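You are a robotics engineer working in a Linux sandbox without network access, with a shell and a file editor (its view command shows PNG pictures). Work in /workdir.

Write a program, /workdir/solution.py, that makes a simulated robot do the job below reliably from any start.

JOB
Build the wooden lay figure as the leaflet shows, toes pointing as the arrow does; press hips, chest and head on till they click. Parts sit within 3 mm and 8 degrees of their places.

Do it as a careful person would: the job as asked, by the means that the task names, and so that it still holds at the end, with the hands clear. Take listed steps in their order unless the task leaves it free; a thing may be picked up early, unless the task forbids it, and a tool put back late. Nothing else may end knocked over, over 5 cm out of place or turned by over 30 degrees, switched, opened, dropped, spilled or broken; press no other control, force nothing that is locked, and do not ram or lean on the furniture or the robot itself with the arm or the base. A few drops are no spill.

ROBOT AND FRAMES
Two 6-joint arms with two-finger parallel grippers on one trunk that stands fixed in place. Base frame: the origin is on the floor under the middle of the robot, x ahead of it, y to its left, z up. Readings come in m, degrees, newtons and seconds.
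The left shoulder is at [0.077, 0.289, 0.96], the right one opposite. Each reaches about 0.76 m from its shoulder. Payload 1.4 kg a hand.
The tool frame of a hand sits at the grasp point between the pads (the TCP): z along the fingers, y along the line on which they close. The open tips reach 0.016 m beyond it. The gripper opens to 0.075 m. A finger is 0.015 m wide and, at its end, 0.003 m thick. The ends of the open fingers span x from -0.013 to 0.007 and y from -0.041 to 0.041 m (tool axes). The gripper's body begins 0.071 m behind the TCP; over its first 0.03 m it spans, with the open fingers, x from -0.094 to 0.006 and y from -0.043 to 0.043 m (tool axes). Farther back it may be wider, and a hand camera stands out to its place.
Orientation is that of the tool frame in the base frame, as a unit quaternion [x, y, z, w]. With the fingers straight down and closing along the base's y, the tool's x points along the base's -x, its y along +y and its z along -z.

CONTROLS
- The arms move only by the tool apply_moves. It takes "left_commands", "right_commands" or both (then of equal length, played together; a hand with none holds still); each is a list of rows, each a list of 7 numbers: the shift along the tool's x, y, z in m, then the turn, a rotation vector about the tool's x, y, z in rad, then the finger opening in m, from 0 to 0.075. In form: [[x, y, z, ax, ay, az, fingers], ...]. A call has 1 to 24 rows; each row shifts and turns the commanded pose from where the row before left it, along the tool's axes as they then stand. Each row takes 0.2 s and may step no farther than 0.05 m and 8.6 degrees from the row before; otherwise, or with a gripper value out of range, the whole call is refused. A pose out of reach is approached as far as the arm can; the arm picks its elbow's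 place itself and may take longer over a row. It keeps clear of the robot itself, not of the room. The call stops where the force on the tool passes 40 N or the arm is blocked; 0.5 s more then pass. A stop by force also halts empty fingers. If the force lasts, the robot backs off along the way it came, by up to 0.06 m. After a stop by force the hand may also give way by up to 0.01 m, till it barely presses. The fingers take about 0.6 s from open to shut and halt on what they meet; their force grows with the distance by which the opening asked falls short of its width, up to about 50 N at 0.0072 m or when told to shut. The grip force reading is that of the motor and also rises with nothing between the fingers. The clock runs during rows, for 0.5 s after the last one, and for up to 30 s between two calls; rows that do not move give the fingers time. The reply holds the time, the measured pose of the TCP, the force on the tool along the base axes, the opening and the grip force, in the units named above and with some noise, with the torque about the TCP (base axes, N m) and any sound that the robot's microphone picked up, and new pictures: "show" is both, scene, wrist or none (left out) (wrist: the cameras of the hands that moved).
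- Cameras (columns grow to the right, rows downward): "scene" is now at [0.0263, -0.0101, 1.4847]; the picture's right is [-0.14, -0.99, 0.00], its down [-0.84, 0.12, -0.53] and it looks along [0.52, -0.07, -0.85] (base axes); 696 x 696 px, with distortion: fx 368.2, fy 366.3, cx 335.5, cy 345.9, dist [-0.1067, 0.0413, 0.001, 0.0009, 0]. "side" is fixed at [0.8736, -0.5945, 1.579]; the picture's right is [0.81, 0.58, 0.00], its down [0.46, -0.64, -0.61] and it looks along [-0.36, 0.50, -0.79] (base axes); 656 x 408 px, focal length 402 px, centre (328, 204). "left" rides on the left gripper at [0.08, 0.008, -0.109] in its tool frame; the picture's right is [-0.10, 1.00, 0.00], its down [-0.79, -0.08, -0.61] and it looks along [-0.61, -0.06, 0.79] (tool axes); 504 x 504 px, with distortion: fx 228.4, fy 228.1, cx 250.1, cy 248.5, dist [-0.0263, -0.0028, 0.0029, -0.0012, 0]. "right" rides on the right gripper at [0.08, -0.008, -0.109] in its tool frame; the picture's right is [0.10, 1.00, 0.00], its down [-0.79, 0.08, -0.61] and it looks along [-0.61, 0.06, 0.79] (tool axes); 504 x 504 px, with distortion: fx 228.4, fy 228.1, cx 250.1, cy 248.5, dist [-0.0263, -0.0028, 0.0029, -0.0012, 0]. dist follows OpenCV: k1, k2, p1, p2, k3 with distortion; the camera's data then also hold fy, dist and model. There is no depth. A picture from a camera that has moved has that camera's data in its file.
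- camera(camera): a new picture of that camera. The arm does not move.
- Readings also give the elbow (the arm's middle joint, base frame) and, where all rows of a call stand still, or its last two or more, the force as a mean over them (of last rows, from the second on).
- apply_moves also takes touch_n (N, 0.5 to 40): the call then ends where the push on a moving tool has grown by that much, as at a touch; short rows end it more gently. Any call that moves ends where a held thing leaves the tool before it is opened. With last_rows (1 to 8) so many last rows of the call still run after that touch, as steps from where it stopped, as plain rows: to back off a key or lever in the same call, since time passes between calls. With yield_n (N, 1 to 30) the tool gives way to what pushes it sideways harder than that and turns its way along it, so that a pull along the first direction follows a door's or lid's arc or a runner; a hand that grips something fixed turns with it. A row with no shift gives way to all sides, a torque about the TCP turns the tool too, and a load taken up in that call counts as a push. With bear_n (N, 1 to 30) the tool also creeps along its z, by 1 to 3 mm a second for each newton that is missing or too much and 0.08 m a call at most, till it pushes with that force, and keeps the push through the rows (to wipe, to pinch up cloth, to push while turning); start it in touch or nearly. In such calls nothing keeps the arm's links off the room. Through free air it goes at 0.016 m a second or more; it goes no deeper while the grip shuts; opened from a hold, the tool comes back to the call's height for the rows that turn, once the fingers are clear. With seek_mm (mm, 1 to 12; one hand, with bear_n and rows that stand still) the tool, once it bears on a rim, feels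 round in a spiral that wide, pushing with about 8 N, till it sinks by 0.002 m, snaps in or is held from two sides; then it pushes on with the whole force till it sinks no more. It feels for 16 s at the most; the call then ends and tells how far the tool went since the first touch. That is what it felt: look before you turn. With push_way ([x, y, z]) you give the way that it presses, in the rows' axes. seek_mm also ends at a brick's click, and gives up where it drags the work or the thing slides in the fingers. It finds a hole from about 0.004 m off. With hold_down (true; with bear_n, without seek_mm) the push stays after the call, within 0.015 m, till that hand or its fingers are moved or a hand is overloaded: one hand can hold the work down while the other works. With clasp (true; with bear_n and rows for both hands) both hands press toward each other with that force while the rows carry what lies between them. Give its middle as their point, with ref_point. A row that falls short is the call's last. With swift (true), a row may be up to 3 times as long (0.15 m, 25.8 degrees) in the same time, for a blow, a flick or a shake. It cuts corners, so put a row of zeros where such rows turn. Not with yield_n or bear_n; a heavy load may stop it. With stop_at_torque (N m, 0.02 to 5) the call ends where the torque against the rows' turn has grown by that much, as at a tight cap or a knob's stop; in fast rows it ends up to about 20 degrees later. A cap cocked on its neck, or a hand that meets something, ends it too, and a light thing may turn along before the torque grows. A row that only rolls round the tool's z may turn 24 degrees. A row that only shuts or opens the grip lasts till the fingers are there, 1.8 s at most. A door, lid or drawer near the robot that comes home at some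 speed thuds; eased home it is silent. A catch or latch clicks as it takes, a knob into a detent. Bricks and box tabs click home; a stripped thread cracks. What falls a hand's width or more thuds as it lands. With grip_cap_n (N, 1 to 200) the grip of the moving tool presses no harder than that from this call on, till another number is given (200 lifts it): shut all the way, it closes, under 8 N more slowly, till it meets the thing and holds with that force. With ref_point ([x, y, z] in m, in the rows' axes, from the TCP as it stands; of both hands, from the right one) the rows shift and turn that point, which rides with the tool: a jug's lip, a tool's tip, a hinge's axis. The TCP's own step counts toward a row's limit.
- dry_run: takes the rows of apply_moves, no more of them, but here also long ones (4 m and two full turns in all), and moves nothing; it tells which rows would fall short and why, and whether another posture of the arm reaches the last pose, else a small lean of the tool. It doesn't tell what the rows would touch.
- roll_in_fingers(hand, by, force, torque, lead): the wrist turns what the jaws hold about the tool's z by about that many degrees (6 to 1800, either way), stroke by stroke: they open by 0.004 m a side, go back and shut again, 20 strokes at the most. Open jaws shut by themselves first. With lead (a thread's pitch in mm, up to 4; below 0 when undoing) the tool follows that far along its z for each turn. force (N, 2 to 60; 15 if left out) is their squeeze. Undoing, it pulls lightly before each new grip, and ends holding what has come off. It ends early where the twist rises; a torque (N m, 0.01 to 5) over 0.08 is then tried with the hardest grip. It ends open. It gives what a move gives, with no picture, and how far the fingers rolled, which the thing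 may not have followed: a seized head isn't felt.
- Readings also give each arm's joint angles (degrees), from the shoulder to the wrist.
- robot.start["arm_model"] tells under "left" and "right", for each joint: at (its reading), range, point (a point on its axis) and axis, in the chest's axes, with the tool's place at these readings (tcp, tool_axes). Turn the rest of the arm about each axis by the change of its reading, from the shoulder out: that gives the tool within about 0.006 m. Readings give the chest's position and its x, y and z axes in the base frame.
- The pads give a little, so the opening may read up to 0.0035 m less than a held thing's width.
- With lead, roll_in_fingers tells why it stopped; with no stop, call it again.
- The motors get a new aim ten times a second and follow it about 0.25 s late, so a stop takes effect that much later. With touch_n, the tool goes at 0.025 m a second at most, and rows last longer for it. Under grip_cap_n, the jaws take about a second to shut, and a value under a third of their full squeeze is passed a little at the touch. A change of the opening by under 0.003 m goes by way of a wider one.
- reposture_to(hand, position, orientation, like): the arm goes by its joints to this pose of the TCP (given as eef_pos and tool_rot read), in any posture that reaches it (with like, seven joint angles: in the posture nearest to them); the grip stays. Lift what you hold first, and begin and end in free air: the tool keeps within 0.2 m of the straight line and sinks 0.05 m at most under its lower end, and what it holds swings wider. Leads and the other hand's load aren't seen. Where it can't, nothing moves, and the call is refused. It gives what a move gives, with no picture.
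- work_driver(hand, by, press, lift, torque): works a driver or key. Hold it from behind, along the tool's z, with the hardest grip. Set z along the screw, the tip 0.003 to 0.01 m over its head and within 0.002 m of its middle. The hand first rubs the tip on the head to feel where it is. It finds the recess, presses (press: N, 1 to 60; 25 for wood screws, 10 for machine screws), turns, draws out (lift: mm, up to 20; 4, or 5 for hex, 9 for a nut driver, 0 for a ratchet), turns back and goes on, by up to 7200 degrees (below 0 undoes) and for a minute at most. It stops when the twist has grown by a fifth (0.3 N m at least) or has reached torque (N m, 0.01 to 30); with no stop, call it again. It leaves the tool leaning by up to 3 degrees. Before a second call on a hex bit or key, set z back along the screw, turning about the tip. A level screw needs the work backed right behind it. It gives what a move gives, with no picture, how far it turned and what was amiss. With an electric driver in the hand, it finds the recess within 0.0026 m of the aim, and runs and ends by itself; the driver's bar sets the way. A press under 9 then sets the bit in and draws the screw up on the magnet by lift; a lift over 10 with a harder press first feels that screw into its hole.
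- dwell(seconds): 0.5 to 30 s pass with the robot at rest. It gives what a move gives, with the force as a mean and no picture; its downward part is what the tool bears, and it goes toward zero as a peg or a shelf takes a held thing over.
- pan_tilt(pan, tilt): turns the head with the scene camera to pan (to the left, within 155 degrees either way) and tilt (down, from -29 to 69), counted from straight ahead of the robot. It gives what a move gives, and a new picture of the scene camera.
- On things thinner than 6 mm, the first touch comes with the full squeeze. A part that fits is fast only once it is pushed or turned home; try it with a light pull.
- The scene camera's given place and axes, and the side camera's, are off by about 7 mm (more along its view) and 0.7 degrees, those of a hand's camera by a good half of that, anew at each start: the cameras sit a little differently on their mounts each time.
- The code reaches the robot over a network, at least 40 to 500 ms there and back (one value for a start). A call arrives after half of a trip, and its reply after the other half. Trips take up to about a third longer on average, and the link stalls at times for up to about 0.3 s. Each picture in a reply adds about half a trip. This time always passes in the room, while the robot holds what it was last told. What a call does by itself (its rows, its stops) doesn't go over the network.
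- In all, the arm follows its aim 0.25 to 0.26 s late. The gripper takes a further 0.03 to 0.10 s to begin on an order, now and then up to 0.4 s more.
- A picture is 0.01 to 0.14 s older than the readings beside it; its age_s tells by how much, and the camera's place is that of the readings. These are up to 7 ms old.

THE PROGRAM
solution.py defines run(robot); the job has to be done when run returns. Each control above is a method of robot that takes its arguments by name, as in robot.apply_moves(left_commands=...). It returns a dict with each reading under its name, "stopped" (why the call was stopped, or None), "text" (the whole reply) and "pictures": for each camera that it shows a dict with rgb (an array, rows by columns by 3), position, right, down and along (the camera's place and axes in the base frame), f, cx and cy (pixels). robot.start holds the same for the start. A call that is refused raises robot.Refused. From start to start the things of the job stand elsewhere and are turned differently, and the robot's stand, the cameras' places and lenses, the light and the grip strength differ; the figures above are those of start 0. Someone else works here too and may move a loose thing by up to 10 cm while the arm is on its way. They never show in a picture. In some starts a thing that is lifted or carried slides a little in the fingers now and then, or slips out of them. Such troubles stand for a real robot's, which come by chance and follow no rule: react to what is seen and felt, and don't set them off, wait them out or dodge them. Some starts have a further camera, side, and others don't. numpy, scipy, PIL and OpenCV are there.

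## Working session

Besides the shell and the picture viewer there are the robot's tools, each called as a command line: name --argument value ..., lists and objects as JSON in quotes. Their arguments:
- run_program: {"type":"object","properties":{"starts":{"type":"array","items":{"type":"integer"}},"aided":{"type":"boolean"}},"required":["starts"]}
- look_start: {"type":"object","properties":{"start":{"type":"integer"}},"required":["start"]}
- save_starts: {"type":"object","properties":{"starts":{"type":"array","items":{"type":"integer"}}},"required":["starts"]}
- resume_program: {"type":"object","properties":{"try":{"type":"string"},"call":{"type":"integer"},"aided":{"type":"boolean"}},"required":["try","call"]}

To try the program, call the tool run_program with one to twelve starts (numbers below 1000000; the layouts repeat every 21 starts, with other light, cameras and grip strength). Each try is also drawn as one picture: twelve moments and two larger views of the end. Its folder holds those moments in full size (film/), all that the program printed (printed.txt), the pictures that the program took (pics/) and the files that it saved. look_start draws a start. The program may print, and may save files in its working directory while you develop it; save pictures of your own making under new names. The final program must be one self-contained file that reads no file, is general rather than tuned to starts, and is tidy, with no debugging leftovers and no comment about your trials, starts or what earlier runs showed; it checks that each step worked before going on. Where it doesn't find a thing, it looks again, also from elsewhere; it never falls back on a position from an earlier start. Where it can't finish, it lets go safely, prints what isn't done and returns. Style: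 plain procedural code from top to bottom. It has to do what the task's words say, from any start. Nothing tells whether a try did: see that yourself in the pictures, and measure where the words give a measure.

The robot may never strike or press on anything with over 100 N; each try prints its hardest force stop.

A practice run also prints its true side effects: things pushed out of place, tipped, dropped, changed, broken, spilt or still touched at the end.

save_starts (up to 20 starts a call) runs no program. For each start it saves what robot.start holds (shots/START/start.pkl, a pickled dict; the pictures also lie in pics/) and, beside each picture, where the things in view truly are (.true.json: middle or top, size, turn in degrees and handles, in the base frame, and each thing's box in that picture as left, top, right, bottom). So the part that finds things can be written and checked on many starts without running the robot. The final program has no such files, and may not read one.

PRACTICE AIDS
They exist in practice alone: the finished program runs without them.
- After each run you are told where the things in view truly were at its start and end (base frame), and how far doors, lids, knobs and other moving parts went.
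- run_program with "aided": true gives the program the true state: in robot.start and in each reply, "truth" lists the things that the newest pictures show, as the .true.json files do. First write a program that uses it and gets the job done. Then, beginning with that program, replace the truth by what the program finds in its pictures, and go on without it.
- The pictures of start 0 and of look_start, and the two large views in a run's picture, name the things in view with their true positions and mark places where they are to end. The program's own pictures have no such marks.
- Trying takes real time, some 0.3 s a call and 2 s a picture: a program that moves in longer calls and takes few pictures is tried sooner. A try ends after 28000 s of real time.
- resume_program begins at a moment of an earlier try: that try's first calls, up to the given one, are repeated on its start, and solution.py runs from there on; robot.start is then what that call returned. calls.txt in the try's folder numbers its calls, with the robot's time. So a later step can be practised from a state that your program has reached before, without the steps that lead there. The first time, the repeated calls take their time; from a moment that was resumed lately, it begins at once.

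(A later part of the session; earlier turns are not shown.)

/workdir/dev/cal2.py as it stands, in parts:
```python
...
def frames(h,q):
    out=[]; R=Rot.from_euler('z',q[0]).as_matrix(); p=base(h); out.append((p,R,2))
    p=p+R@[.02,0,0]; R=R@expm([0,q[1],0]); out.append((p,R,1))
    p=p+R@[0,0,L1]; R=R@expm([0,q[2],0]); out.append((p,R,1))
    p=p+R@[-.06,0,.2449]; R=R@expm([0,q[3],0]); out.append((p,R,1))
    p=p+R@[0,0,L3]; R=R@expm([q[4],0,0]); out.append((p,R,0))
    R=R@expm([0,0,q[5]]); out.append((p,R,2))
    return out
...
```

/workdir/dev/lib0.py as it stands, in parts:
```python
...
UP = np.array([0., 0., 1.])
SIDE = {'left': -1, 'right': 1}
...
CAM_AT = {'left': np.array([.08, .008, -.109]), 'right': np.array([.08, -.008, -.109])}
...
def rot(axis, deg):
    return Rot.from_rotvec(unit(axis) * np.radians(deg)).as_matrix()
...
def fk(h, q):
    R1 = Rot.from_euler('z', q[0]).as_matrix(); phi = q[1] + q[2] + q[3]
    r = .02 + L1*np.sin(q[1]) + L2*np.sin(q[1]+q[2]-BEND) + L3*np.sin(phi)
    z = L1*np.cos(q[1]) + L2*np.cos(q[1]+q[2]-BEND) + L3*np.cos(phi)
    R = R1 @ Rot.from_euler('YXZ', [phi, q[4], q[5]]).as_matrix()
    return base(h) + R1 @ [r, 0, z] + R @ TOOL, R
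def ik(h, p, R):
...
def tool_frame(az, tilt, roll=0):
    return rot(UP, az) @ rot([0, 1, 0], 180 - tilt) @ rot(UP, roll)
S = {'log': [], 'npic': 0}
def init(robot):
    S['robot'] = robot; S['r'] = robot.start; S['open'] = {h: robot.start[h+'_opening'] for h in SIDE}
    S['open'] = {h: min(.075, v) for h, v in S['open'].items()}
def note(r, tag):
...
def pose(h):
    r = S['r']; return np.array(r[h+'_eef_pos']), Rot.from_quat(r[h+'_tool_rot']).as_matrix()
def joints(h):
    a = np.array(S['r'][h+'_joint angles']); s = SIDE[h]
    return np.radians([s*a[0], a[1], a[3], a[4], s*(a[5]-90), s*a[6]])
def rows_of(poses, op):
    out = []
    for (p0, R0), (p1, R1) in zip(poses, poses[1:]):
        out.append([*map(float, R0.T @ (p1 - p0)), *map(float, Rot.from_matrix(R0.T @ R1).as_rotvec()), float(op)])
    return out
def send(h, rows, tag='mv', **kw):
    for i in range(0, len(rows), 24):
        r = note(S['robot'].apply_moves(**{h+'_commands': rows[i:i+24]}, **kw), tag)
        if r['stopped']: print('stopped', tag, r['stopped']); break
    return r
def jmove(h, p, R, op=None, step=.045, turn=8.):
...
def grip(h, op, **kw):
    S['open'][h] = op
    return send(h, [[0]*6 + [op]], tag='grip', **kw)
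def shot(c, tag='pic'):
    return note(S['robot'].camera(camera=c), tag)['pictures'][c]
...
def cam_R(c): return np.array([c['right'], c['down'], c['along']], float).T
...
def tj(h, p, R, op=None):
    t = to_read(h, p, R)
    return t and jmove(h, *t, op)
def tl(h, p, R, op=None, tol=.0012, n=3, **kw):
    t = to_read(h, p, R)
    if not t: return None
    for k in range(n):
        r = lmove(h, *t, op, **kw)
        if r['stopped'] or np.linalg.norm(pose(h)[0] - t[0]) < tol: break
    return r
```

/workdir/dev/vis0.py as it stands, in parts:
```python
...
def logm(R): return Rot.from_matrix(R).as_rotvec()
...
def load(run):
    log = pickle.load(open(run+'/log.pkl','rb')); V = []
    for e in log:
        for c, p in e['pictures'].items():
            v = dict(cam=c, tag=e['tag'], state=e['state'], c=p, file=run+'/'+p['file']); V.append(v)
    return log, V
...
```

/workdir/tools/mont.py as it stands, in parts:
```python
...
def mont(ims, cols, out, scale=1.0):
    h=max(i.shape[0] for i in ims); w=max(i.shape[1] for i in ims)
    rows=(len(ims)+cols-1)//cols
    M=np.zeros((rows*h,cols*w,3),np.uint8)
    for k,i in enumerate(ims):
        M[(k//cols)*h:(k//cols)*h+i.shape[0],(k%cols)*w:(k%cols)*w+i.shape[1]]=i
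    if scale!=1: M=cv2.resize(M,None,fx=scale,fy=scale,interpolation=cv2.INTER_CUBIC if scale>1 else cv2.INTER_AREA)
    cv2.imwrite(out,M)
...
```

View /workdir/view/a.png

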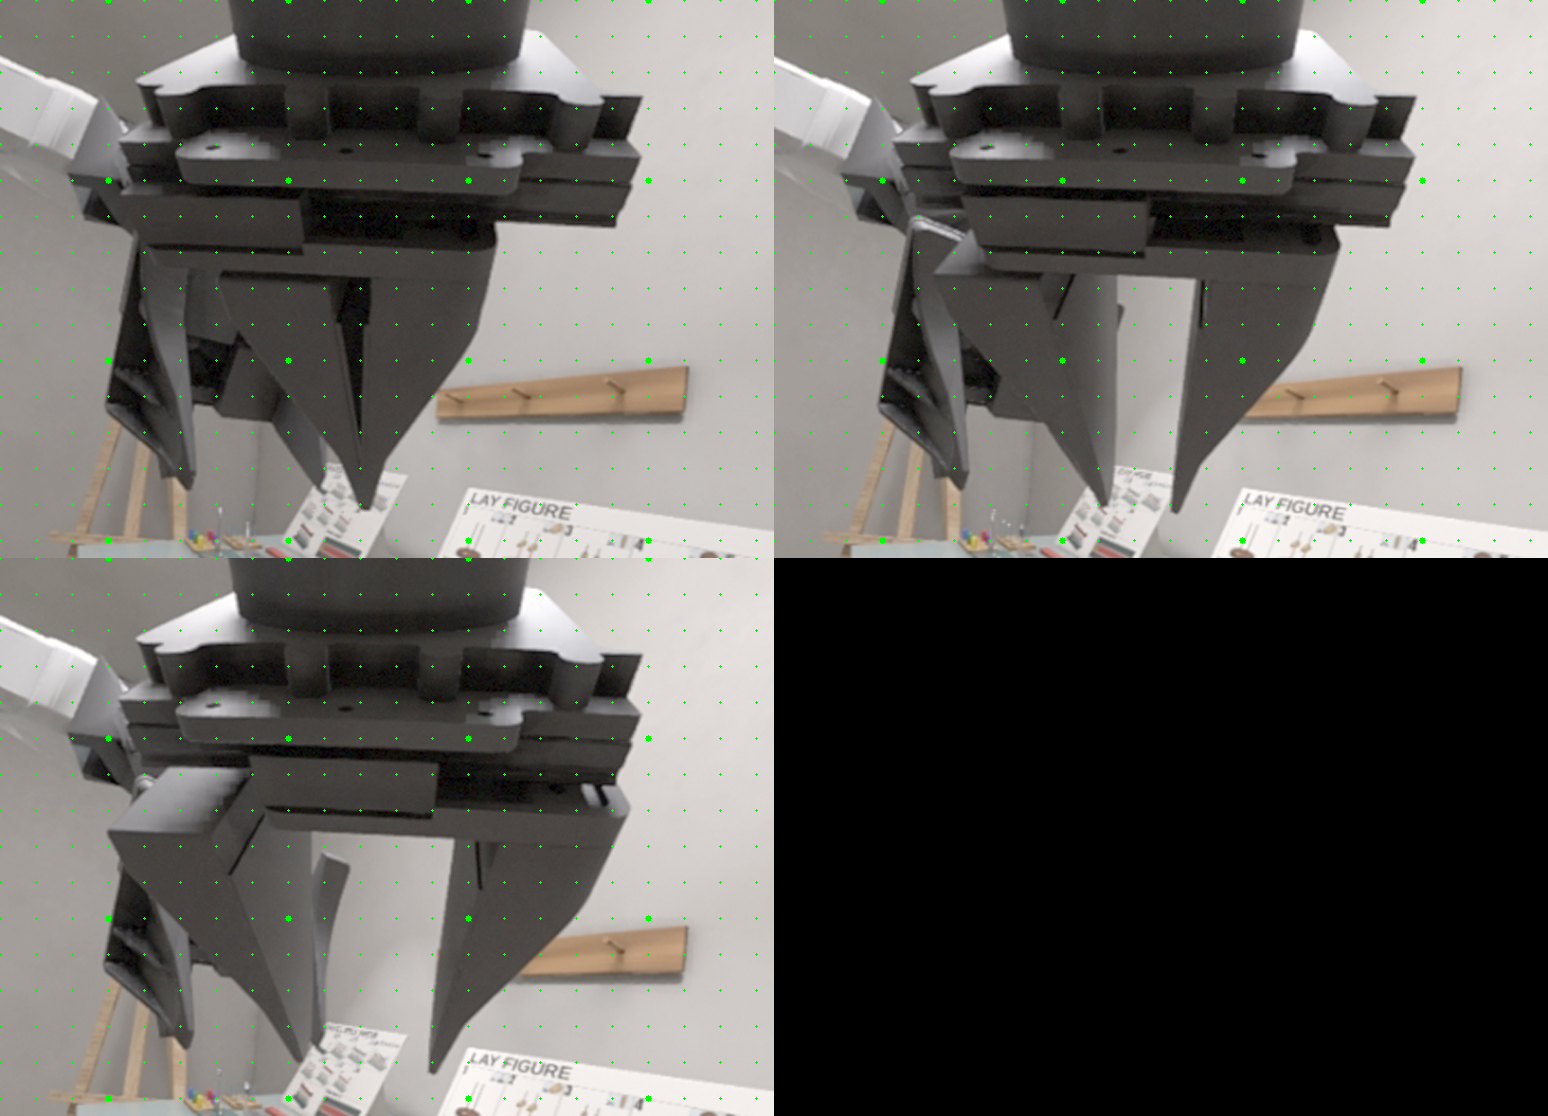

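View /workdir/view/b.png

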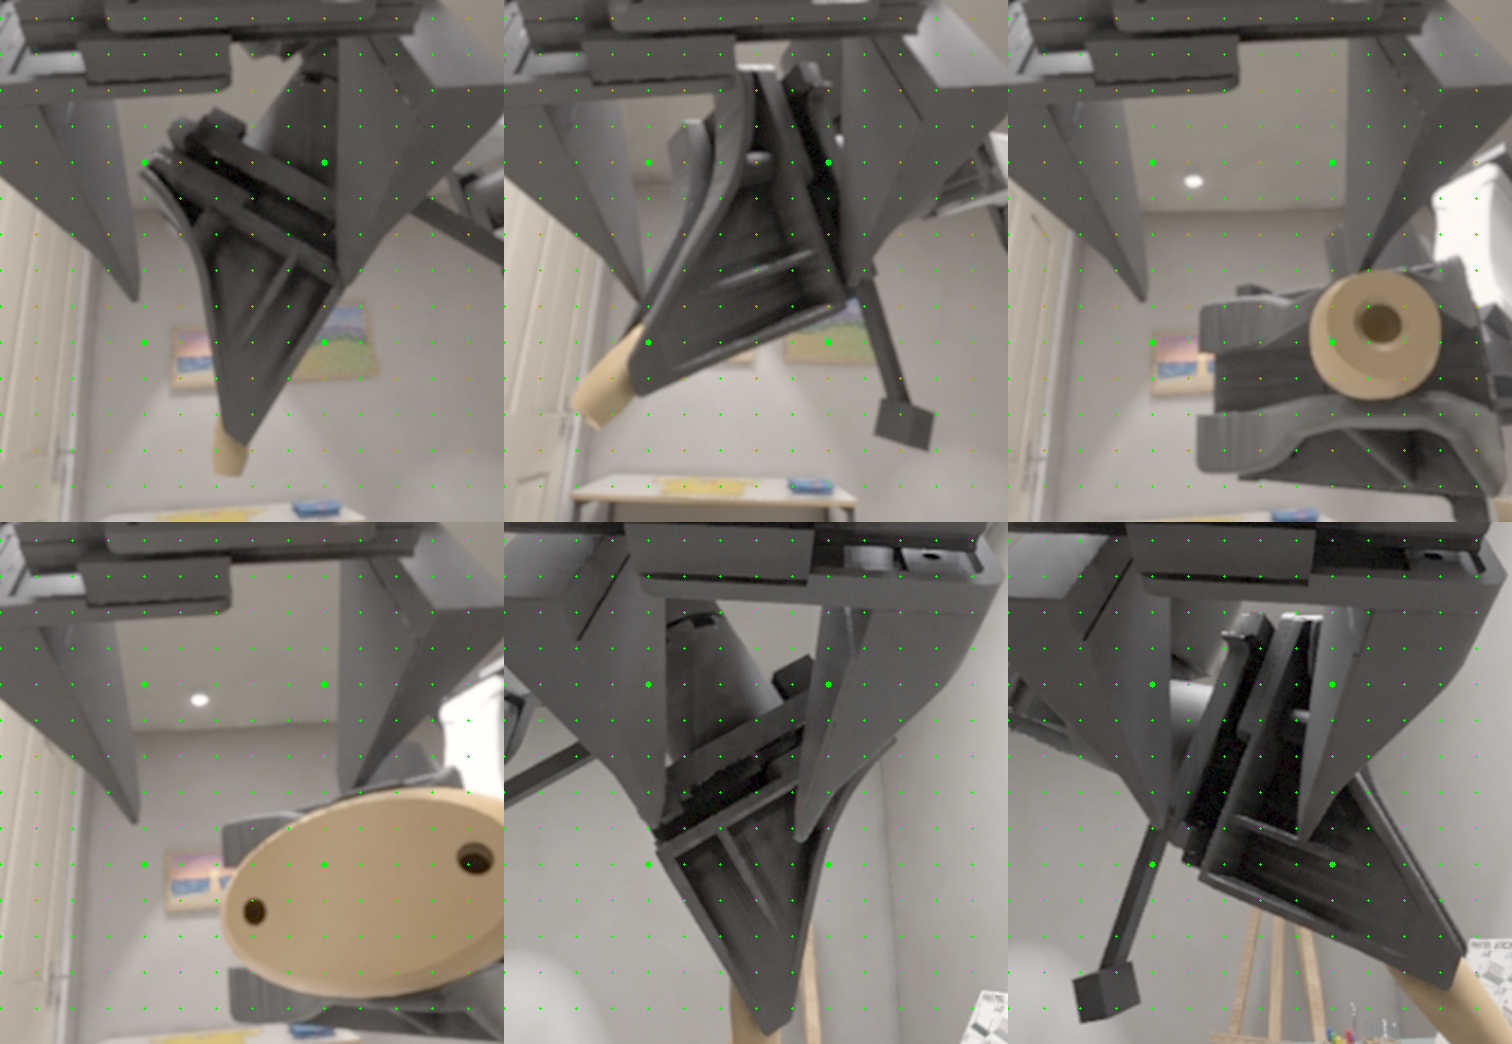

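```bash
cd /workdir; cat dev/cal2.py; python - <<'E'
import sys,pickle; sys.path.insert(0,'dev')
from lib0 import *
for s in range(20):
    st=pickle.load(open(f'shots/{s}/start.pkl','rb')); S['r']=st; o=[]
    for h in SIDE:
        p,R=pose(h); q=ik(h,p,R); o.append(np.degrees(abs(q-joints(h))).max().round(2))
        c=st['pictures'][h]; o.append((R.T@(np.array(c['position'])-p)*1e3).round(1)); o.append(round(c['f']))
    print(s,st['chest position'],o,st['pictures']['scene']['f'],np.array(st['pictures']['scene']['position']),st['pictures']['scene']['rgb'].shape)
print({k:v for k,v in st['pictures']['left'].items() if k!='rgb'}); print(st['left_tool_rot'],st['left_eef_pos'],st.keys())
E
```

```text
import sys; sys.path.insert(0,'/workdir/dev')
from vis0 import *
np.set_printoptions(precision=2, suppress=True, linewidth=200)
def frames(h,q):
    out=[]; R=Rot.from_euler('z',q[0]).as_matrix(); p=base(h); out.append((p,R,2))
    p=p+R@[.02,0,0]; R=R@expm([0,q[1],0]); out.append((p,R,1))
    p=p+R@[0,0,L1]; R=R@expm([0,q[2],0]); out.append((p,R,1))
    p=p+R@[-.06,0,.2449]; R=R@expm([0,q[3],0]); out.append((p,R,1))
    p=p+R@[0,0,L3]; R=R@expm([q[4],0,0]); out.append((p,R,0))
    R=R@expm([0,0,q[5]]); out.append((p,R,2))
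    return out
def torques(F):
    p5,R5,_=F[5]
    ms=[(1,(F[1][0]+F[2][0])/2,1.2),(2,(F[2][0]+F[3][0])/2,.9),(3,(F[3][0]+F[4][0])/2,.45),(4,p5+R5@[0,0,.02],.35),(5,p5+R5@[0.0,0,.08],.5)]
    return [sum(np.cross(c-F[j][0],[0,0,-9.8*m]) for k,c,m in ms if k>=j) for j in range(6)]
def cols(o,terms):
    F=frames(o['h'],o['q']); T=torques(F); C=[]; sg=[]; nm=[]; x=o['cp0']
    def tw(p,w,s,n): C.append(np.r_[np.cross(w,x-p),w]); sg.append(s); nm.append(n)
    def tr(w,s,n): C.append(np.r_[w,0,0,0]); sg.append(s); nm.append(n)
    for k in range(3): tw(x,o['R'][:,k],.008,f'cr{k}'); tr(o['R'][:,k],.003,f'ct{k}')
    for j,(p,R,a) in enumerate(F):
        if 'off' in terms: tw(p,R[:,a],.04,f'off{j}')
        if 'sag' in terms and j>0: tw(p,R[:,a]*(T[j]@R[:,a]),.01,f'sag{j}')
        if 'gain' in terms: tw(p,R[:,a]*o['q'][j],.02,f'gain{j}')
        if 'sin' in terms: tw(p,R[:,a]*np.sin(o['q'][j]),.01,f'sin{j}'); tw(p,R[:,a]*np.cos(o['q'][j]),.01,f'cos{j}')
        if 'geo' in terms:
            for k in range(3):
                tr(R[:,k],.002,f't{j}{k}')
                if k!=a: tw(p,R[:,k],.01,f'r{j}{k}')
        if 'play' in terms and j>0: tw(p,R[:,a]*np.tanh(T[j]@R[:,a]/.02),.005,f'play{j}')
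    return np.array(C).T,np.array(sg),nm
def fit(O,terms,verbose=False):
    A=[];y=[]
    for o in O:
        C,sg,nm=cols(o,terms); A.append(C); y.append(np.r_[o['cp']-o['cp0'],logm(o['cR']@o['cR0'].T)])
    A=np.array(A); y=np.array(y); w=np.array([1/.001]*3+[1/.003]*3)
    def solve(k):
        M=(A[k]*w[:,None]).reshape(-1,A.shape[2])*sg; return np.linalg.solve(M.T@M+np.eye(len(sg)),M.T@(y[k]*w).ravel())*sg
    loo=np.array([y[i]-A[i]@solve(np.arange(len(O))!=i) for i in range(len(O))])
    x=solve(np.arange(len(O)))
    print('   ',terms,'LOO mm',np.sqrt((loo[:,:3]**2).mean(0))*1e3,'deg',np.degrees(np.sqrt((loo[:,3:]**2).mean(0))))
    if verbose: print('       ',{n:round(float(v*(1e3 if n[0]=='t' or n[:2]=='ct' else 57.3)),2) for n,v in zip(nm,x)})
    return loo
if __name__=='__main__':
  for run in sys.argv[1:]:
    out,_=pickle.load(open(run+'/cal.pkl','rb'))
    for h in SIDE:
        O=[o for o in out if o['h']==h and o['sd'][:3].max()<.0025]; print(run,h,len(O))
        for terms in (['off'],['off','sag'],['off','gain'],['off','geo'],['off','sag','play'],['off','sag','sin'],['off','sag','geo'],['off','sag','geo','gain','play','sin']): fit(O,terms,terms==['off','sag','play'])
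0 [0.0001, 0.0002, 0.9599] [np.float64(0.1), array([  79.5,    7.3, -109.4]), 228, np.float64(0.1), array([  80.4,   -8.3, -108.8]), 228] 368.2 [ 0.0263 -0.0101  1.4847] (696, 696, 3)
1 [0.0, -0.0, 0.9599] [np.float64(0.06), array([  79.8,    8.3, -109.4]), 228, np.float64(0.05), array([  79.8,   -8.4, -109. ]), 228] 306.5 [ 0.0232 -0.0024  1.4811] (696, 696, 3)
2 [0.0001, 0.0, 0.9599] [np.float64(0.09), array([  79.7,    7.9, -109.2]), 228, np.float64(0.14), array([  79.9,   -7.9, -108.9]), 228] 301.1 [ 0.0281 -0.0035  1.486 ] (696, 696, 3)
3 [0.0001, -0.0001, 0.9601] [np.float64(0.09), array([  79.6,    8.2, -109.2]), 228, np.float64(0.08), array([  79.9,   -7.9, -108.9]), 228] 326.3 [0.0254 0.004  1.4833] (696, 696, 3)
4 [-0.0001, -0.0001, 0.96] [np.float64(0.09), array([  80.6,    8. , -109.5]), 228, np.float64(0.07), array([  80.1,   -7.7, -108.5]), 228] 390.9 [0.0205 0.0032 1.4786] (696, 696, 3)
5 [0.0001, 0.0002, 0.9601] [np.float64(0.09), array([  80.2,    7.3, -109.4]), 228, np.float64(0.07), array([  80.7,   -7.4, -108.8]), 228] 295.6 [1.8200e-02 3.0000e-04 1.4767e+00] (696, 696, 3)
6 [-0.0, 0.0001, 0.9601] [np.float64(0.08), array([  79.9,    8.8, -109.4]), 228, np.float64(0.06), array([  79.4,   -7.8, -108.8]), 228] 387.2 [ 0.0274 -0.0132  1.4865] (696, 696, 3)
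7 [0.0001, 0.0003, 0.96] [np.float64(0.03), array([  80.9,    8.2, -109.6]), 228, np.float64(0.06), array([  80.1,   -7.3, -108.7]), 228] 370.9 [0.0275 0.0033 1.4854] (696, 696, 3)
8 [0.0001, 0.0, 0.9601] [np.float64(0.05), array([  80.9,    7.9, -109.2]), 228, np.float64(0.08), array([  79.9,   -7.7, -108.9]), 228] 382.7 [ 0.0308 -0.0093  1.4897] (696, 696, 3)
9 [-0.0, 0.0001, 0.96] [np.float64(0.12), array([  80.6,    8.6, -109.2]), 228, np.float64(0.07), array([  80.2,   -7.6, -108.8]), 228] 303.5 [ 2.6700e-02 -3.0000e-04  1.4845e+00] (696, 696, 3)
10 [-0.0001, 0.0001, 0.96] [np.float64(0.08), array([  80.3,    6.7, -109.3]), 228, np.float64(0.11), array([  80.5,   -7.7, -108.8]), 228] 354.3 [ 0.0267 -0.0135  1.4857] (696, 696, 3)
11 [0.0001, 0.0, 0.96] [np.float64(0.14), array([  79.1,    7.6, -109.7]), 228, np.float64(0.04), array([  80.1,   -8.2, -108.8]), 228] 324.6 [ 0.0261 -0.0188  1.4864] (696, 696, 3)
12 [0.0001, 0.0001, 0.9601] [np.float64(0.05), array([  80. ,    8.8, -109.3]), 228, np.float64(0.17), array([  79.9,   -7.6, -108.5]), 228] 331.5 [0.0252 0.0073 1.4832] (696, 696, 3)
13 [0.0001, -0.0, 0.9599] [np.float64(0.04), array([  79.4,    8. , -109.5]), 228, np.float64(0.09), array([  80.2,   -8.1, -108.5]), 228] 318.0 [1.7900e-02 7.0000e-04 1.4764e+00] (696, 696, 3)
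14 [-0.0, -0.0001, 0.9599] [np.float64(0.13), array([  80.8,    7.2, -109.6]), 228, np.float64(0.04), array([  80.3,   -7.7, -108.7]), 228] 397.0 [ 0.0323 -0.009   1.4914] (696, 696, 3)
15 [0.0, 0.0001, 0.9601] [np.float64(0.08), array([  81. ,    8. , -109.1]), 228, np.float64(0.06), array([  80.1,   -7.5, -108.9]), 228] 361.8 [ 3.6600e-02 -1.0000e-03  1.4963e+00] (696, 696, 3)
16 [-0.0, 0.0, 0.9599] [np.float64(0.03), array([  79.2,    8. , -109.7]), 228, np.float64(0.04), array([  79.8,   -8.1, -108.8]), 228] 332.8 [ 0.0215 -0.0139  1.4808] (696, 696, 3)
17 [-0.0001, 0.0001, 0.9599] [np.float64(0.06), array([  80.8,    7.8, -109.1]), 228, np.float64(0.1), array([  80.1,   -7.3, -108.6]), 228] 383.6 [ 0.0293 -0.014   1.4887] (696, 696, 3)
18 [-0.0001, 0.0001, 0.9602] [np.float64(0.11), array([  79.4,    8.3, -109.3]), 228, np.float64(0.14), array([  79.9,   -7.7, -108.8]), 228] 358.6 [2.4300e-02 1.0000e-04 1.4822e+00] (696, 696, 3)
19 [-0.0001, -0.0001, 0.9598] [np.float64(0.1), array([  79.7,    7.7, -109.2]), 228, np.float64(0.1), array([  80.1,   -8.1, -109.1]), 228] 383.9 [ 0.0324 -0.0024  1.4908] (696, 696, 3)
{'position': array([0.2364, 0.1156, 1.0709]), 'right': array([ 0.0985,  0.9951, -0.0056]), 'down': array([ 0.7867, -0.0744,  0.6127]), 'along': array([ 0.6093, -0.0646, -0.7903]), 'f': 228.4, 'cx': 250.1, 'cy': 248.5, 'fy': 228.1, 'dist': array([-0.0263, -0.0028,  0.0029, -0.0012,  0.    ]), 'model': 'radial', 'age_s': 0.121}
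[0.001, 1.0, -0.003, 0.0] [0.3161, 0.1071, 0.9617] dict_keys(['stopped', 'text', 'time', 'left_eef_pos', 'left_tool_rot', 'left_contact_force', 'left_ft_torque', 'left_opening', 'left_finger_force', 'left_joint angles', 'left_elbow', 'right_eef_pos', 'right_tool_rot', 'right_contact_force', 'right_ft_torque', 'right_opening', 'right_finger_force', 'right_joint angles', 'right_elbow', 'chest position', 'chest axes', 'head pan, tilt', 'pictures', 'arm_model'])
```

```bash
cd /workdir; python - <<'E'
import sys,pickle; sys.path.insert(0,'dev')
from vis0 import *
np.set_printoptions(precision=3, suppress=True, linewidth=200)
for run in ('004_start0','004_start4'):
  log,E=load('runs/'+run)
  for h in SIDE:
    A=[];B=[];C=[]
    for e in E:
        if e['cam']==h:
            S['r']=e['state']; p,R=pose(h); c=e['c']; A.append(R.T@(np.array(c['position'])-p)*1e3); B.append(np.degrees(logm(R.T@cam_R(c)))); C.append(np.degrees(ik(h,p,R)-joints(h)))
    print(run,h,np.mean(A,0),np.std(A,0),np.mean(B,0),np.std(B,0),np.mean(C,0),np.std(C,0), c['f'],c['cx'],c['cy'],c['dist'])
E
```

```text
004_start0 left [  79.701    7.684 -109.097] [0.468 0.512 0.252] [-28.549 -31.386  91.725] [0.071 0.069 0.065] [-0.015  0.047 -0.044  0.038  0.001  0.033] [0.027 0.063 0.074 0.065 0.063 0.084] 228.4 250.1 248.5 [-0.026 -0.003  0.003 -0.001  0.   ]
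004_start0 right [  80.486   -8.148 -108.864] [0.262 0.396 0.27 ] [-30.629 -27.736  81.01 ] [0.106 0.071 0.086] [ 0.018  0.034 -0.031  0.008  0.023  0.022] [0.038 0.054 0.083 0.088 0.072 0.049] 228.4 250.1 248.5 [-0.026 -0.003  0.003 -0.001  0.   ]
004_start4 left [  80.507    7.551 -109.622] [0.429 0.548 0.309] [-28.416 -31.419  91.767] [0.073 0.099 0.072] [-0.005  0.03  -0.022  0.01  -0.015  0.006] [0.035 0.057 0.087 0.096 0.062 0.076] 228.4 250.1 248.5 [-0.026 -0.003  0.003 -0.001  0.   ]
004_start4 right [  80.357   -7.517 -108.825] [0.545 0.286 0.251] [-30.517 -27.771  81.14 ] [0.08  0.058 0.055] [-0.005 -0.    -0.009 -0.006 -0.022 -0.027] [0.034 0.048 0.091 0.07  0.068 0.052] 228.4 250.1 248.5 [-0.026 -0.003  0.003 -0.001  0.   ]
```

```bash
cd /workdir; cat > solution.py <<'E'
import sys; sys.path.insert(0,'/workdir/dev')
from lib0 import *
import os
np.set_printoptions(precision=4, suppress=True, linewidth=200)
PARK={h:(np.array([.25,-.45*SIDE[h],.98]),tool_frame(-35*SIDE[h],0)) for h in SIDE}
class Wrap:
    def __init__(s,robot):
        s.robot=robot; s.start=robot.start; s.C={h:[np.array(robot.start[h+'_eef_pos']),Rot.from_quat(robot.start[h+'_tool_rot']).as_matrix()] for h in SIDE}; s.rec=[]
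    def camera(s,**k): return s.robot.camera(**k)
    def apply_moves(s,**k):
        r=s.robot.apply_moves(**k)
        for h in SIDE:
            for row in k.get(h+'_commands',[]):
                p,R=s.C[h]; s.C[h]=[p+R@row[:3],R@Rot.from_rotvec(row[3:6]).as_matrix()]
        s.rec.append(dict(k=k,C={h:list(c) for h,c in s.C.items()},r={a:b for a,b in r.items() if a not in('pictures','truth')},tag=S.get('tag')))
        pickle.dump(s.rec,open('rec.pkl','wb')); return r
def cmd(h,poses,still=1):
    w=S['robot']; return send(h,rows_of([tuple(w.C[h])]+poses,S['open'][h])+[[0]*6+[S['open'][h]]]*still)
def run(robot):
    w=Wrap(robot); init(w); note(robot.start,'start'); rng=np.random.default_rng(0)
    print(os.popen('ps aux --sort=-rss | head -8; nproc').read())
    for h in SIDE: jmove(h,*PARK[h])
    h='right'
    for name,p,R in (('A',np.array([.43,-.02,1.0]),tool_frame(35,40)),):
        jmove(h,np.array([.36,-.3,1.0]),tool_frame(0,30)); jmove(h,p,R); p,R=w.C[h]; q0=ik(h,p,R)
        for j in range(6):
            S['tag']=f'joint{j}'
            st=np.radians([.12,.12,.12,.35,.35,.5][j])
            for k in [1,2,3,4,5,6,5,4,3,2,1,0,-1,-2,-3]:
                q=q0.copy(); q[j]+=k*st; cmd(h,[fk(h,q)])
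            q0=q
        S['tag']='dither'
        for k in range(8):
            q=q0+np.radians(rng.normal(size=6))*.6; A=np.radians([.5,.5,.5,1.2,1.2,1.5])
            cmd(h,[fk(h,q+A*a) for a in (1,1,-.8,-.8,.6,.6,-.45,-.45,.3,.3,-.15,-.15,0)])
        S['tag']='plain'
        for k in range(8): cmd(h,[fk(h,q0+np.radians(rng.normal(size=6))*1.5)])
        S['tag']='wait'
        for k in range(2): cmd(h,[],4)
    S['tag']='views'
    jmove('left',np.array([.36,.3,1.0]),tool_frame(0,30))
    D=np.array([.40,-.08,1.05]); Ro=tool_frame(-70,60); tj('left',D+[-.075,.23,.03]-Ro@CAM_AT['left'],Ro)
    for R,op in ((tool_frame(15,60),.03),(tool_frame(15,30),.075),(tool_frame(60,80),.075),(tool_frame(15,60,-85),.04),(tool_frame(15,60,85),.04)):
        tj(h,D,R,op); grip(h,op); shot('left','gr'); shot('right','gr')
    jmove('left',np.array([.36,.3,1.0]),tool_frame(0,30)); jmove('left',*PARK['left'])
    S['tag']='stand'
    t=[t for t in S['log'][0]['truth'] if 'stand' in t['name']][0]; c=np.array(t['centre'][:2]+[.888]); e=rot(UP,t['yaw'])[:,0]; c=c+.018*e*(-1 if e[0]>0 else 1)
    R=tool_frame(45,45); p=c-.006*R[:,2]
    tj(h,p+[0,0,.06],R,.03); tl(h,p,R,step=.02); shot(h,'st'); r=grip(h,0.); r=grip(h,0.); print(r['text']); shot(h,'st')
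    tl(h,p+[0,0,.02],R,step=.01); shot(h,'st'); print(S['r']['text'])
    R2=tool_frame(5,45); p2=c+[-.01,-.075,0]-.006*R2[:,2]
    tl(h,p2+[0,0,.02],R2,step=.015,turn=4); shot(h,'st'); tl(h,p2,R2,step=.005); shot(h,'st'); r=grip(h,.03); tl(h,p2+[0,0,.06],R2); shot(h,'st')
    jmove(h,np.array([.36,-.3,1.0]),tool_frame(0,30))
    p0,R0=pose(h)
    for P,R in (([.2,-.1,.76],tool_frame(0,0)),([.24,-.1,.76],tool_frame(0,0)),([.28,-.1,.76],tool_frame(0,0)),([.28,-.1,.76],tool_frame(0,20)),([.32,-.1,.76],tool_frame(30,25)),([.388,-.069,.76],tool_frame(50,25)),([.25,-.3,.76],tool_frame(0,0)),([.3,-.3,.76],tool_frame(0,0)),([.25,-.5,.76],tool_frame(-40,0))):
        print(P,ik(h,np.array(P),R) is not None,robot.dry_run(right_commands=rows_of([(p0,R0),(np.array(P)+[0,0,.2],R),(np.array(P),R)],.03))['text'])
    jmove(h,*PARK[h]); note(robot.pan_tilt(pan=-5,tilt=55),'end')
E
```

```text
(no output)
```

run_program --starts '[0]' --aided true

```text
start 0: the program ran to its end; ended at 201 s after 173 calls; force stops 0; side effects: none; picture: runs/006_start0/film.png
truly, at the start (base frame, m): figure stand middle [0.558, 0.063, 0.82], turned 174.0 degrees; waist ball middle [0.474, -0.109, 0.746], turned 147.0 degrees; wooden foot middle [0.448, 0.022, 0.745], turned -137.0 degrees; wooden shin middle [0.455, 0.082, 0.763], turned 85.0 degrees; knee ball middle [0.453, -0.067, 0.746], turned 142.0 degrees; wooden thigh middle [0.462, 0.282, 0.766], turned -128.0 degrees; wooden upper arm middle [0.402, -0.265, 0.76], turned 102.0 degrees; wooden forearm middle [0.68, -0.273, 0.756], turned 101.0 degrees; wooden hand middle [0.734, -0.27, 0.753], turned -39.0 degrees; wooden foot middle [0.625, -0.253, 0.745], turned -4.0 degrees; wooden shin middle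 [0.697, -0.132, 0.763], turned 93.0 degrees; knee ball middle [0.388, -0.069, 0.746], turned 2.0 degrees; wooden thigh middle [0.468, 0.19, 0.766], turned 153.0 degrees; wooden upper arm middle [0.405, -0.353, 0.76], turned 118.0 degrees; wooden forearm middle [0.412, -0.099, 0.756], turned 77.0 degrees; wooden hand middle [0.754, -0.302, 0.753], turned 118.0 degrees
truly, at the end (base frame, m): figure stand middle [0.544, -0.025, 0.82], turned 134.0 degrees; waist ball middle [0.474, -0.109, 0.746], turned 147.0 degrees; wooden foot middle [0.448, 0.022, 0.745], turned -137.0 degrees; wooden shin middle [0.455, 0.082, 0.763], turned 85.0 degrees; knee ball middle [0.453, -0.067, 0.746], turned 142.0 degrees; wooden thigh middle [0.462, 0.282, 0.766], turned -128.0 degrees; wooden upper arm middle [0.402, -0.265, 0.76], turned 102.0 degrees; wooden forearm middle [0.68, -0.273, 0.756], turned 101.0 degrees; wooden hand middle [0.734, -0.27, 0.753], turned -39.0 degrees; wooden foot middle [0.625, -0.253, 0.745], turned -4.0 degrees; wooden shin middle [0.697, -0.132, 0.763], turned 93.0 degrees; knee ball middle [0.388, -0.069, 0.746], turned 2.0 degrees; wooden thigh middle [0.468, 0.19, 0.766], turned 153.0 degrees; wooden upper arm middle [0.405, -0.353, 0.76], turned 118.0 degrees; wooden forearm middle [0.412, -0.099, 0.756], turned 77.0 degrees; wooden hand middle [0.754, -0.302, 0.753], turned 118.0 degrees
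obot_link > printed.txt 2>&1 < /dev/null & echo $! > /workdir/runs/006_start0/.link/pid; wait $!; echo $? > /workdir/runs/006_start0/.link/end
1

time: 178.5
left_eef_pos: [0.2478, 0.4517, 0.982]
left_tool_rot: [-0.305, 0.952, 0.003, -0.001]
left_contact_force: [-0.7, 0.2, -0.5]
left_mean force: [-0.87, -0.26, -0.82]
left_ft_torque: [0.0, -0.02, 0.04]
left_opening: 0.0749
left_finger_force: 0.0
left_joint angles: [-38.2, 2.8, 0.0, 101.3, 75.9, 90.4, -2.6]
left_elbow: [0.0918, 0.3196, 1.224]
right_eef_pos: [0.5351, 0.057, 0.8887]
right_tool_rot: [-0.36, 0.858, 0.137, 0.341]
right_contact_force: [-0.2, -1.4, 1.1]
right_mean force: [-1.05, -0.97, -0.09]
right_ft_torque: [0.22, 0.03, -0.03]
right_opening: 0.0033
right_finger_force: 49.9
right_joint angles: [35.8, 47.6, 0.0, 66.2, 23.5, 84.0, -7.3]
right_elbow: [0.2336, -0.1785, 1.1385]
right joints allow a turn about the tool's z of: [120.0, -110.0]
chest position: [0.0001, 0.0002, 0.9599]
chest axes: [[1.0, 0.0, 0.0], [0.0, 1.0, 0.0], [0.0, 0.0, 1.0]]
head pan, tilt: [-7.9, 58.2]
time: 182.0
left_eef_pos: [0.2478, 0.4518, 0.982]
left_tool_rot: [-0.305, 0.952, 0.004, 0.0]
left_contact_force: [0.9, -1.0, 0.1]
left_ft_torque: [0.0, -0.01, 0.03]
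left_opening: 0.0749
left_finger_force: 0.1
left_joint angles: [-38.2, 2.8, 0.0, 101.2, 75.9, 90.4, -2.6]
left_elbow: [0.0918, 0.3196, 1.224]
right_eef_pos: [0.526, 0.0531, 0.8949]
right_tool_rot: [-0.365, 0.865, 0.133, 0.317]
right_contact_force: [-6.1, -3.4, -7.2]
right_ft_torque: [0.09, 0.01, -0.03]
right_opening: 0.0033
right_finger_force: 50.2
right_joint angles: [35.9, 47.4, 0.0, 63.6, 29.3, 83.7, -7.5]
right_elbow: [0.2347, -0.173, 1.1385]
right joints allow a turn about the tool's z of: [120.0, -110.0]
chest position: [0.0002, 0.0002, 0.9599]
chest axes: [[1.0, 0.0, -0.0001], [0.0, 1.0, 0.0], [0.0001, 0.0, 1.0]]
head pan, tilt: [-7.9, 58.2]
[0.2, -0.1, 0.76] True every row is in reach
[0.24, -0.1, 0.76] True every row is in reach
[0.28, -0.1, 0.76] True every row is in reach
[0.28, -0.1, 0.76] True right hand would fall short: row 2 (row 2: the arm would meet the robot's body; short by 0.032 m and 0.0 degrees; no clear posture reaches the last pose from here; it does with the tool turned by [0.0, 15.0, 0.0] degrees about the base axes)
[0.32, -0.1, 0.76] True every row is in reach
[0.388, -0.069, 0.76] True every row is in reach
[0.25, -0.3, 0.76] True every row is in reach
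[0.3, -0.3, 0.76] True every row is in reach
[0.25, -0.5, 0.76] True every row is in reach
```

```bash
cd /workdir; head -12 runs/006_start0/printed.txt | cut -c1-220; cat > dev/fr1.py <<'E'
import sys; sys.path.insert(0,'/workdir/dev')
from cal2 import *
rec=pickle.load(open('runs/006_start0/rec.pkl','rb')); h='right'
A=[];B=[];last=None
for e in rec:
    if not e['tag'] or 'right_commands' not in e['k']: continue
    S['r']=e['r']; p,R=pose(h); q=ik(h,p,R); qc=ik(h,*e['C'][h])
    F=frames(h,q); f=np.array(e['r']['right_contact_force']); t=np.array(e['r']['right_ft_torque'])
    tau=np.array([Rj[:,a]@(np.cross(p-o,f)+t) for o,Rj,a in F])
    if e['tag'].startswith('joint'):
        j=int(e['tag'][-1])
        if last!=j: print(); print('joint',j,end=': '); last=j; z=qc[j]
        print('%.2f/%.2f'%(np.degrees(qc[j]-z),np.degrees(q[j]-z)),end=' ')
    elif e['tag'] in('dither','plain','wait','stand'): print(); print(e['tag'],np.degrees(q-qc),(p-e['C'][h][0])*1e3,f,tau,end='')
    A.append(q-qc); B.append(tau)
A=np.array(A);B=np.array(B); print()
for j in range(6): print(j,np.polyfit(A[:,j],B[:,j],1),np.corrcoef(A[:,j],B[:,j])[0,1].round(2))
E
python dev/fr1.py
```

```text
USER       PID %CPU %MEM    VSZ   RSS TTY      STAT START   TIME COMMAND
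root         1  0.3  0.3  67172 14276 ?        S<Ll 17:25   0:10 /process_api --firecracker-init --addr 0.0.0.0:2024 --max-ws-buffer-size 32768 --block-local-connections --log-vsock-port 5002 --control-vsock-port 5001 --
agent      444  0.0  0.1   5880  4852 ?        Ss   17:25   0:00 bash /dev/fd/3
agent     1984  0.0  0.1   7112  4208 ?        R    18:10   0:00 ps aux --sort=-rss
1

time: 178.5
left_eef_pos: [0.2478, 0.4517, 0.982]

joint 0: 0.00/-0.17 0.12/0.01 0.24/0.18 0.36/0.19 0.48/0.39 0.60/0.44 0.48/0.44 0.36/0.34 0.24/0.28 0.12/0.13 -0.00/0.07 -0.12/-0.03 -0.24/-0.21 -0.36/-0.35 -0.48/-0.35 
joint 1: 0.00/-0.13 0.12/-0.22 0.24/-0.17 0.36/0.26 0.48/0.26 0.60/0.27 0.48/0.27 0.36/0.37 0.24/0.42 0.12/0.43 -0.00/0.18 -0.12/0.21 -0.24/0.04 -0.36/0.04 -0.48/-0.13 
joint 2: 0.00/0.14 0.12/0.14 0.24/0.33 0.36/0.31 0.48/0.33 0.60/0.62 0.48/0.62 0.36/0.34 0.24/0.16 0.12/0.14 0.00/0.09 -0.12/0.06 -0.24/-0.34 -0.36/-0.82 -0.48/-0.63 
joint 3: 0.00/0.03 0.35/0.17 0.70/0.15 1.05/1.24 1.40/0.98 1.75/1.95 1.40/1.51 1.05/1.56 0.70/0.80 0.35/0.88 -0.00/0.07 -0.35/-0.43 -0.70/-0.24 -1.05/-1.01 -1.40/-0.83 
joint 4: 0.00/-0.39 0.35/0.23 0.70/0.14 1.05/0.87 1.40/0.98 1.75/1.33 1.40/1.18 1.05/1.41 0.70/1.20 0.35/0.64 0.00/-0.12 -0.35/-0.18 -0.70/-0.59 -1.05/-0.57 -1.40/-1.15 
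joint 5: 0.00/-0.16 0.50/0.37 1.00/0.60 1.50/1.15 2.00/1.81 2.50/2.20 2.00/2.23 1.50/1.65 1.00/1.32 0.50/0.68 0.00/0.40 -0.50/-0.02 -1.00/-0.48 -1.50/-1.04 -2.00/-1.81 
dither [ 0.04  0.03  0.08 -0.13 -0.02 -0.01] [-0.02  0.43 -0.44] [-3.  -1.4 -1.6] [ 0.33  0.57  1.28  0.87 -0.1   0.01]
dither [ 0.01  0.17 -0.04  0.05 -0.01  0.1 ] [-0.02  0.18 -1.2 ] [ 0.2 -0.7  0.5] [-0.3  -0.22 -0.12  0.01  0.09 -0.04]
dither [ 0.2  -0.09  0.28 -0.02  0.06 -0.01] [-1.66  0.61 -1.1 ] [0.4 0.5 0.6] [ 0.1  -0.23 -0.35 -0.2  -0.05 -0.  ]
dither [0.05 0.04 0.13 0.27 0.03 0.08] [-1.4  -0.53 -1.71] [-1.1  0.  -0.3] [ 0.29  0.1   0.3   0.22 -0.08  0.03]
dither [ 0.22  0.01  0.   -0.02  0.02  0.23] [-1.1   1.58 -0.06] [2.  0.2 0.3] [-0.47 -0.06 -0.47 -0.4   0.16 -0.07]
dither [ 0.12 -0.16  0.04 -0.04  0.14  0.14] [-0.52  0.52  1.1 ] [-0.2  0.1  1.1] [ 0.08 -0.51 -0.4  -0.12  0.01 -0.01]
dither [ 0.02 -0.2   0.1  -0.06 -0.21 -0.1 ] [-0.63  0.36  1.03] [ 0.1  0.  -0.7] [-0.03  0.33  0.26  0.08  0.02 -0.01]
dither [ 0.06 -0.04 -0.06 -0.06  0.02 -0.21] [0.13 0.51 0.9 ] [ 0.4  1.  -0.3] [ 0.23  0.17 -0.09 -0.16 -0.08  0.05]
plain [-0.   -0.27 -0.51  0.7   0.31  0.02] [-0.03 -1.2   3.99] [-1.1 -0.7 -0.2] [ 0.06  0.03  0.34  0.28 -0.04  0.03]
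plain [ 0.33  0.86 -0.83  0.59  0.55  0.34] [ 0.45  1.94 -2.53] [-2.5 -2.1 -2. ] [-0.12  0.69  1.36  0.84  0.09 -0.05]
plain [ 0.05  0.33 -0.75  0.4  -0.11 -0.04] [0.86 1.49 1.5 ] [1.  0.6 0.4] [-0.01 -0.12 -0.39 -0.29 -0.01 -0.03]
plain [ 0.05 -0.23  0.04  0.47  0.27 -0.01] [-1.27 -1.56  0.59] [1.5 1.1 0.4] [-0.04 -0.06 -0.49 -0.37  0.02 -0.01]
plain [ 0.15 -0.04  0.2  -0.32  0.1  -0.33] [-0.12  0.77 -0.29] [1.4 1.6 0.1] [ 0.17  0.05 -0.48 -0.43 -0.02 -0.02]
plain [-0.02 -0.31  0.16  0.12 -0.2   0.1 ] [-1.27 -0.33  1.17] [-1.4 -0.5 -0.7] [ 0.19  0.26  0.56  0.36 -0.06  0.03]
plain [ 0.14  0.28 -0.17 -0.22  0.16 -0.08] [ 0.99  1.44 -0.66] [1.1 1.  1. ] [ 0.12 -0.43 -0.72 -0.46 -0.04 -0.03]
plain [-0.34 -0.42  0.16  0.34 -0.53  0.04] [-0.97 -2.24  1.54] [-4.7 -4.5 -1.4] [-0.38  0.4   1.91  1.51  0.1  -0.06]
wait [-0.33 -0.26 -0.03  0.19 -0.32  0.08] [ 0.43 -1.84  1.84] [ 0.4 -0.1  0.3] [-0.14 -0.14 -0.18 -0.1   0.05 -0.02]
wait [-0.32 -0.27  0.01  0.16 -0.31  0.09] [ 0.33 -1.84  1.74] [ 0.2 -0.4  1.1] [-0.2  -0.52 -0.41 -0.13  0.06 -0.02]
stand [-0.17 -0.57  0.49 -0.17  0.01 -0.01] [ 0.27 -1.97  2.8 ] [1.7 1.7 0.9] [ 0.14 -0.48 -0.76 -0.55 -0.01  0.05]
stand [-0.02 -0.52 -0.33  0.48 -0.03  0.08] [0.28 0.15 6.33] [3.2 2.2 1.6] [-0.09 -1.08 -1.46 -0.91  0.03 -0.05]
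stand [ 0.08 -0.6   0.02  0.14 -0.04 -0.  ] [-0.43  0.83  5.54] [2.2 1.5 0.8] [-0.09 -0.56 -0.88 -0.57  0.04 -0.02]
stand [ 0.11 -0.38 -0.02  0.4  -0.02  0.02] [-1.46  0.49  3.06] [-2.6 -1.8 -0.7] [ 0.06  0.61  1.04  0.72 -0.02  0.05]
stand [ 0.01 -0.32 -0.2   0.44  0.13  0.14] [-0.16 -0.31  3.46] [-0.4 -1.2  0.7] [-0.47 -0.43 -0.11  0.02  0.02  0.1 ]
stand [ 0.01 -0.32 -0.2   0.44  0.13  0.14] [-0.16 -0.31  3.46] [-0.2 -1.4  1.1] [-0.62 -0.67 -0.28 -0.05  0.03  0.11]
stand [-0.07  0.89  0.58  0.91  0.21  0.34] [ -4.76  -4.74 -14.76] [-0.4 -0.8 -3.6] [-0.25  1.9   1.34  0.41  0.06  0.03]
stand [-0.12  2.07  1.31  1.35  0.26  0.32] [ -8.66  -8.37 -32.63] [-2.8 -2.5 -6.3] [-0.22  3.65  3.09  1.39  0.08  0.06]
stand [-0.01  3.06  1.49  3.48  0.25  0.27] [-16.1  -12.46 -48.99] [-6.1 -3.4 -7.2] [ 0.54  4.47  4.31  2.29 -0.17  0.16]
stand [-0.02  2.58  1.5   4.29 -1.77 -0.04] [-20.28  -9.11 -44.56] [ 2.7  2.2 -5.9] [ 0.24  2.97  1.3   0.03 -0.42  0.13]
stand [ 0.03  1.97  2.17  4.28 -1.98  0.18] [-22.46  -9.27 -43.56] [-1.7 -2.9 -7.4] [-0.75  4.06  3.55  1.57 -0.16 -0.11]
stand [-0.1   1.87  1.35  4.84 -2.12  0.46] [-20.62  -8.7  -38.82] [ 2.4  2.3 -4.7] [ 0.37  2.43  0.98 -0.03 -0.43  0.15]
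stand [ 0.03  1.56  1.61  4.68 -2.    0.68] [-22.42  -8.81 -36.93] [ 0.2  0.3 -5.3] [ 0.07  2.9   1.96  0.69 -0.35  0.07]
stand [ 0.    1.8   1.04  4.95 -2.06  0.84] [-21.37  -7.94 -36.03] [ 1.2  1.2 -4.8] [ 0.22  2.5   1.37  0.31 -0.4   0.1 ]
stand [ 0.08  1.97  1.29  4.45 -1.97  0.31] [-21.27  -7.8  -37.95] [-4.3 -3.6 -5.6] [-0.43  3.39  3.62  1.88 -0.12 -0.07]
stand [ 0.05  1.87  1.06  1.5  -1.11  0.26] [-10.67  -3.3  -28.75] [-0.5  0.2 -3.3] [ 0.28  1.8   1.32  0.5  -0.26  0.02]
stand [-0.07  0.12  0.27  0.1  -0.37 -0.22] [-1.05 -0.55 -3.31] [ 0.2  0.  -1.8] [ 0.01  0.93  0.63  0.18 -0.09 -0.05]
stand [ 0.   -0.48 -0.29  0.37  0.28 -0.06] [ 0.17 -0.84  5.68] [-3.2 -1.7 -1.7] [ 0.09  0.86  1.37  0.91 -0.02 -0.03]
stand [ 0.07 -0.51  0.06  0.1   0.43  0.04] [-0.21 -0.79  4.3 ] [-0.6 -0.6  1.2] [-0.18 -0.66 -0.3  -0.01  0.15  0.03]
stand [-0.48  0.59 -0.57 -0.28 -0.21 -0.21] [ 3.74 -2.12  0.83] [2.8 1.5 1.7] [ 0.42 -0.46 -1.26 -0.86 -0.23  0.1 ]
stand [-0.31 -0.11  0.29 -0.24 -0.19 -0.45] [-0.89 -0.7  -0.81] [-2.6  2.1 -0.9] [-0.07  0.09  0.96  0.72 -0.02  0.08]
0 [-14.43   0.02] -0.12
1 [70.33  0.22] 0.85
2 [61.35  0.16] 0.53
3 [11.81  0.07] 0.39
4 [ 8.57 -0.  ] 0.6
5 [1.88 0.  ] 0.13
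```

```bash
cd /workdir; python - <<'E'
import sys,pickle,glob; sys.path.insert(0,'dev'); sys.path.insert(0,'tools')
from vis0 import *; from mont import *
log,E=load('runs/006_start0')
for e in log:
    if e['tag']=='st': print([(t['centre'],t['yaw'],t['tilt'],t['foot_top_z']) for t in e['truth'] if 'stand' in t['name']])
def g(f): return (255*(cv2.imread(f)[::-1,::-1]/255.)**.7).astype(np.uint8)
fs=sorted(glob.glob('runs/006_start0/p*left_gr.png'))+sorted(glob.glob('runs/006_start0/p*_st.png'))[3:4]
mont([g(f) for f in fs],3,'view/a.png')
print(glob.glob('runs/006_start0/p*end*'))
E
```

```text
[([0.558, 0.063, 0.82], 174.0, 0, [0.739, 0.902])]
[([0.557, 0.063, 0.821], 173.0, 1, [0.739, 0.903])]
[([0.544, 0.056, 0.824], 173.0, 4, [0.737, 0.91])]
[([0.544, -0.022, 0.848], 134.0, 1, [0.766, 0.93])]
[([0.543, -0.024, 0.821], 134.0, 1, [0.739, 0.904])]
[([0.544, -0.025, 0.82], 134.0, 0, [0.739, 0.902])]
['runs/006_start0/p020_scene_end.png']
```

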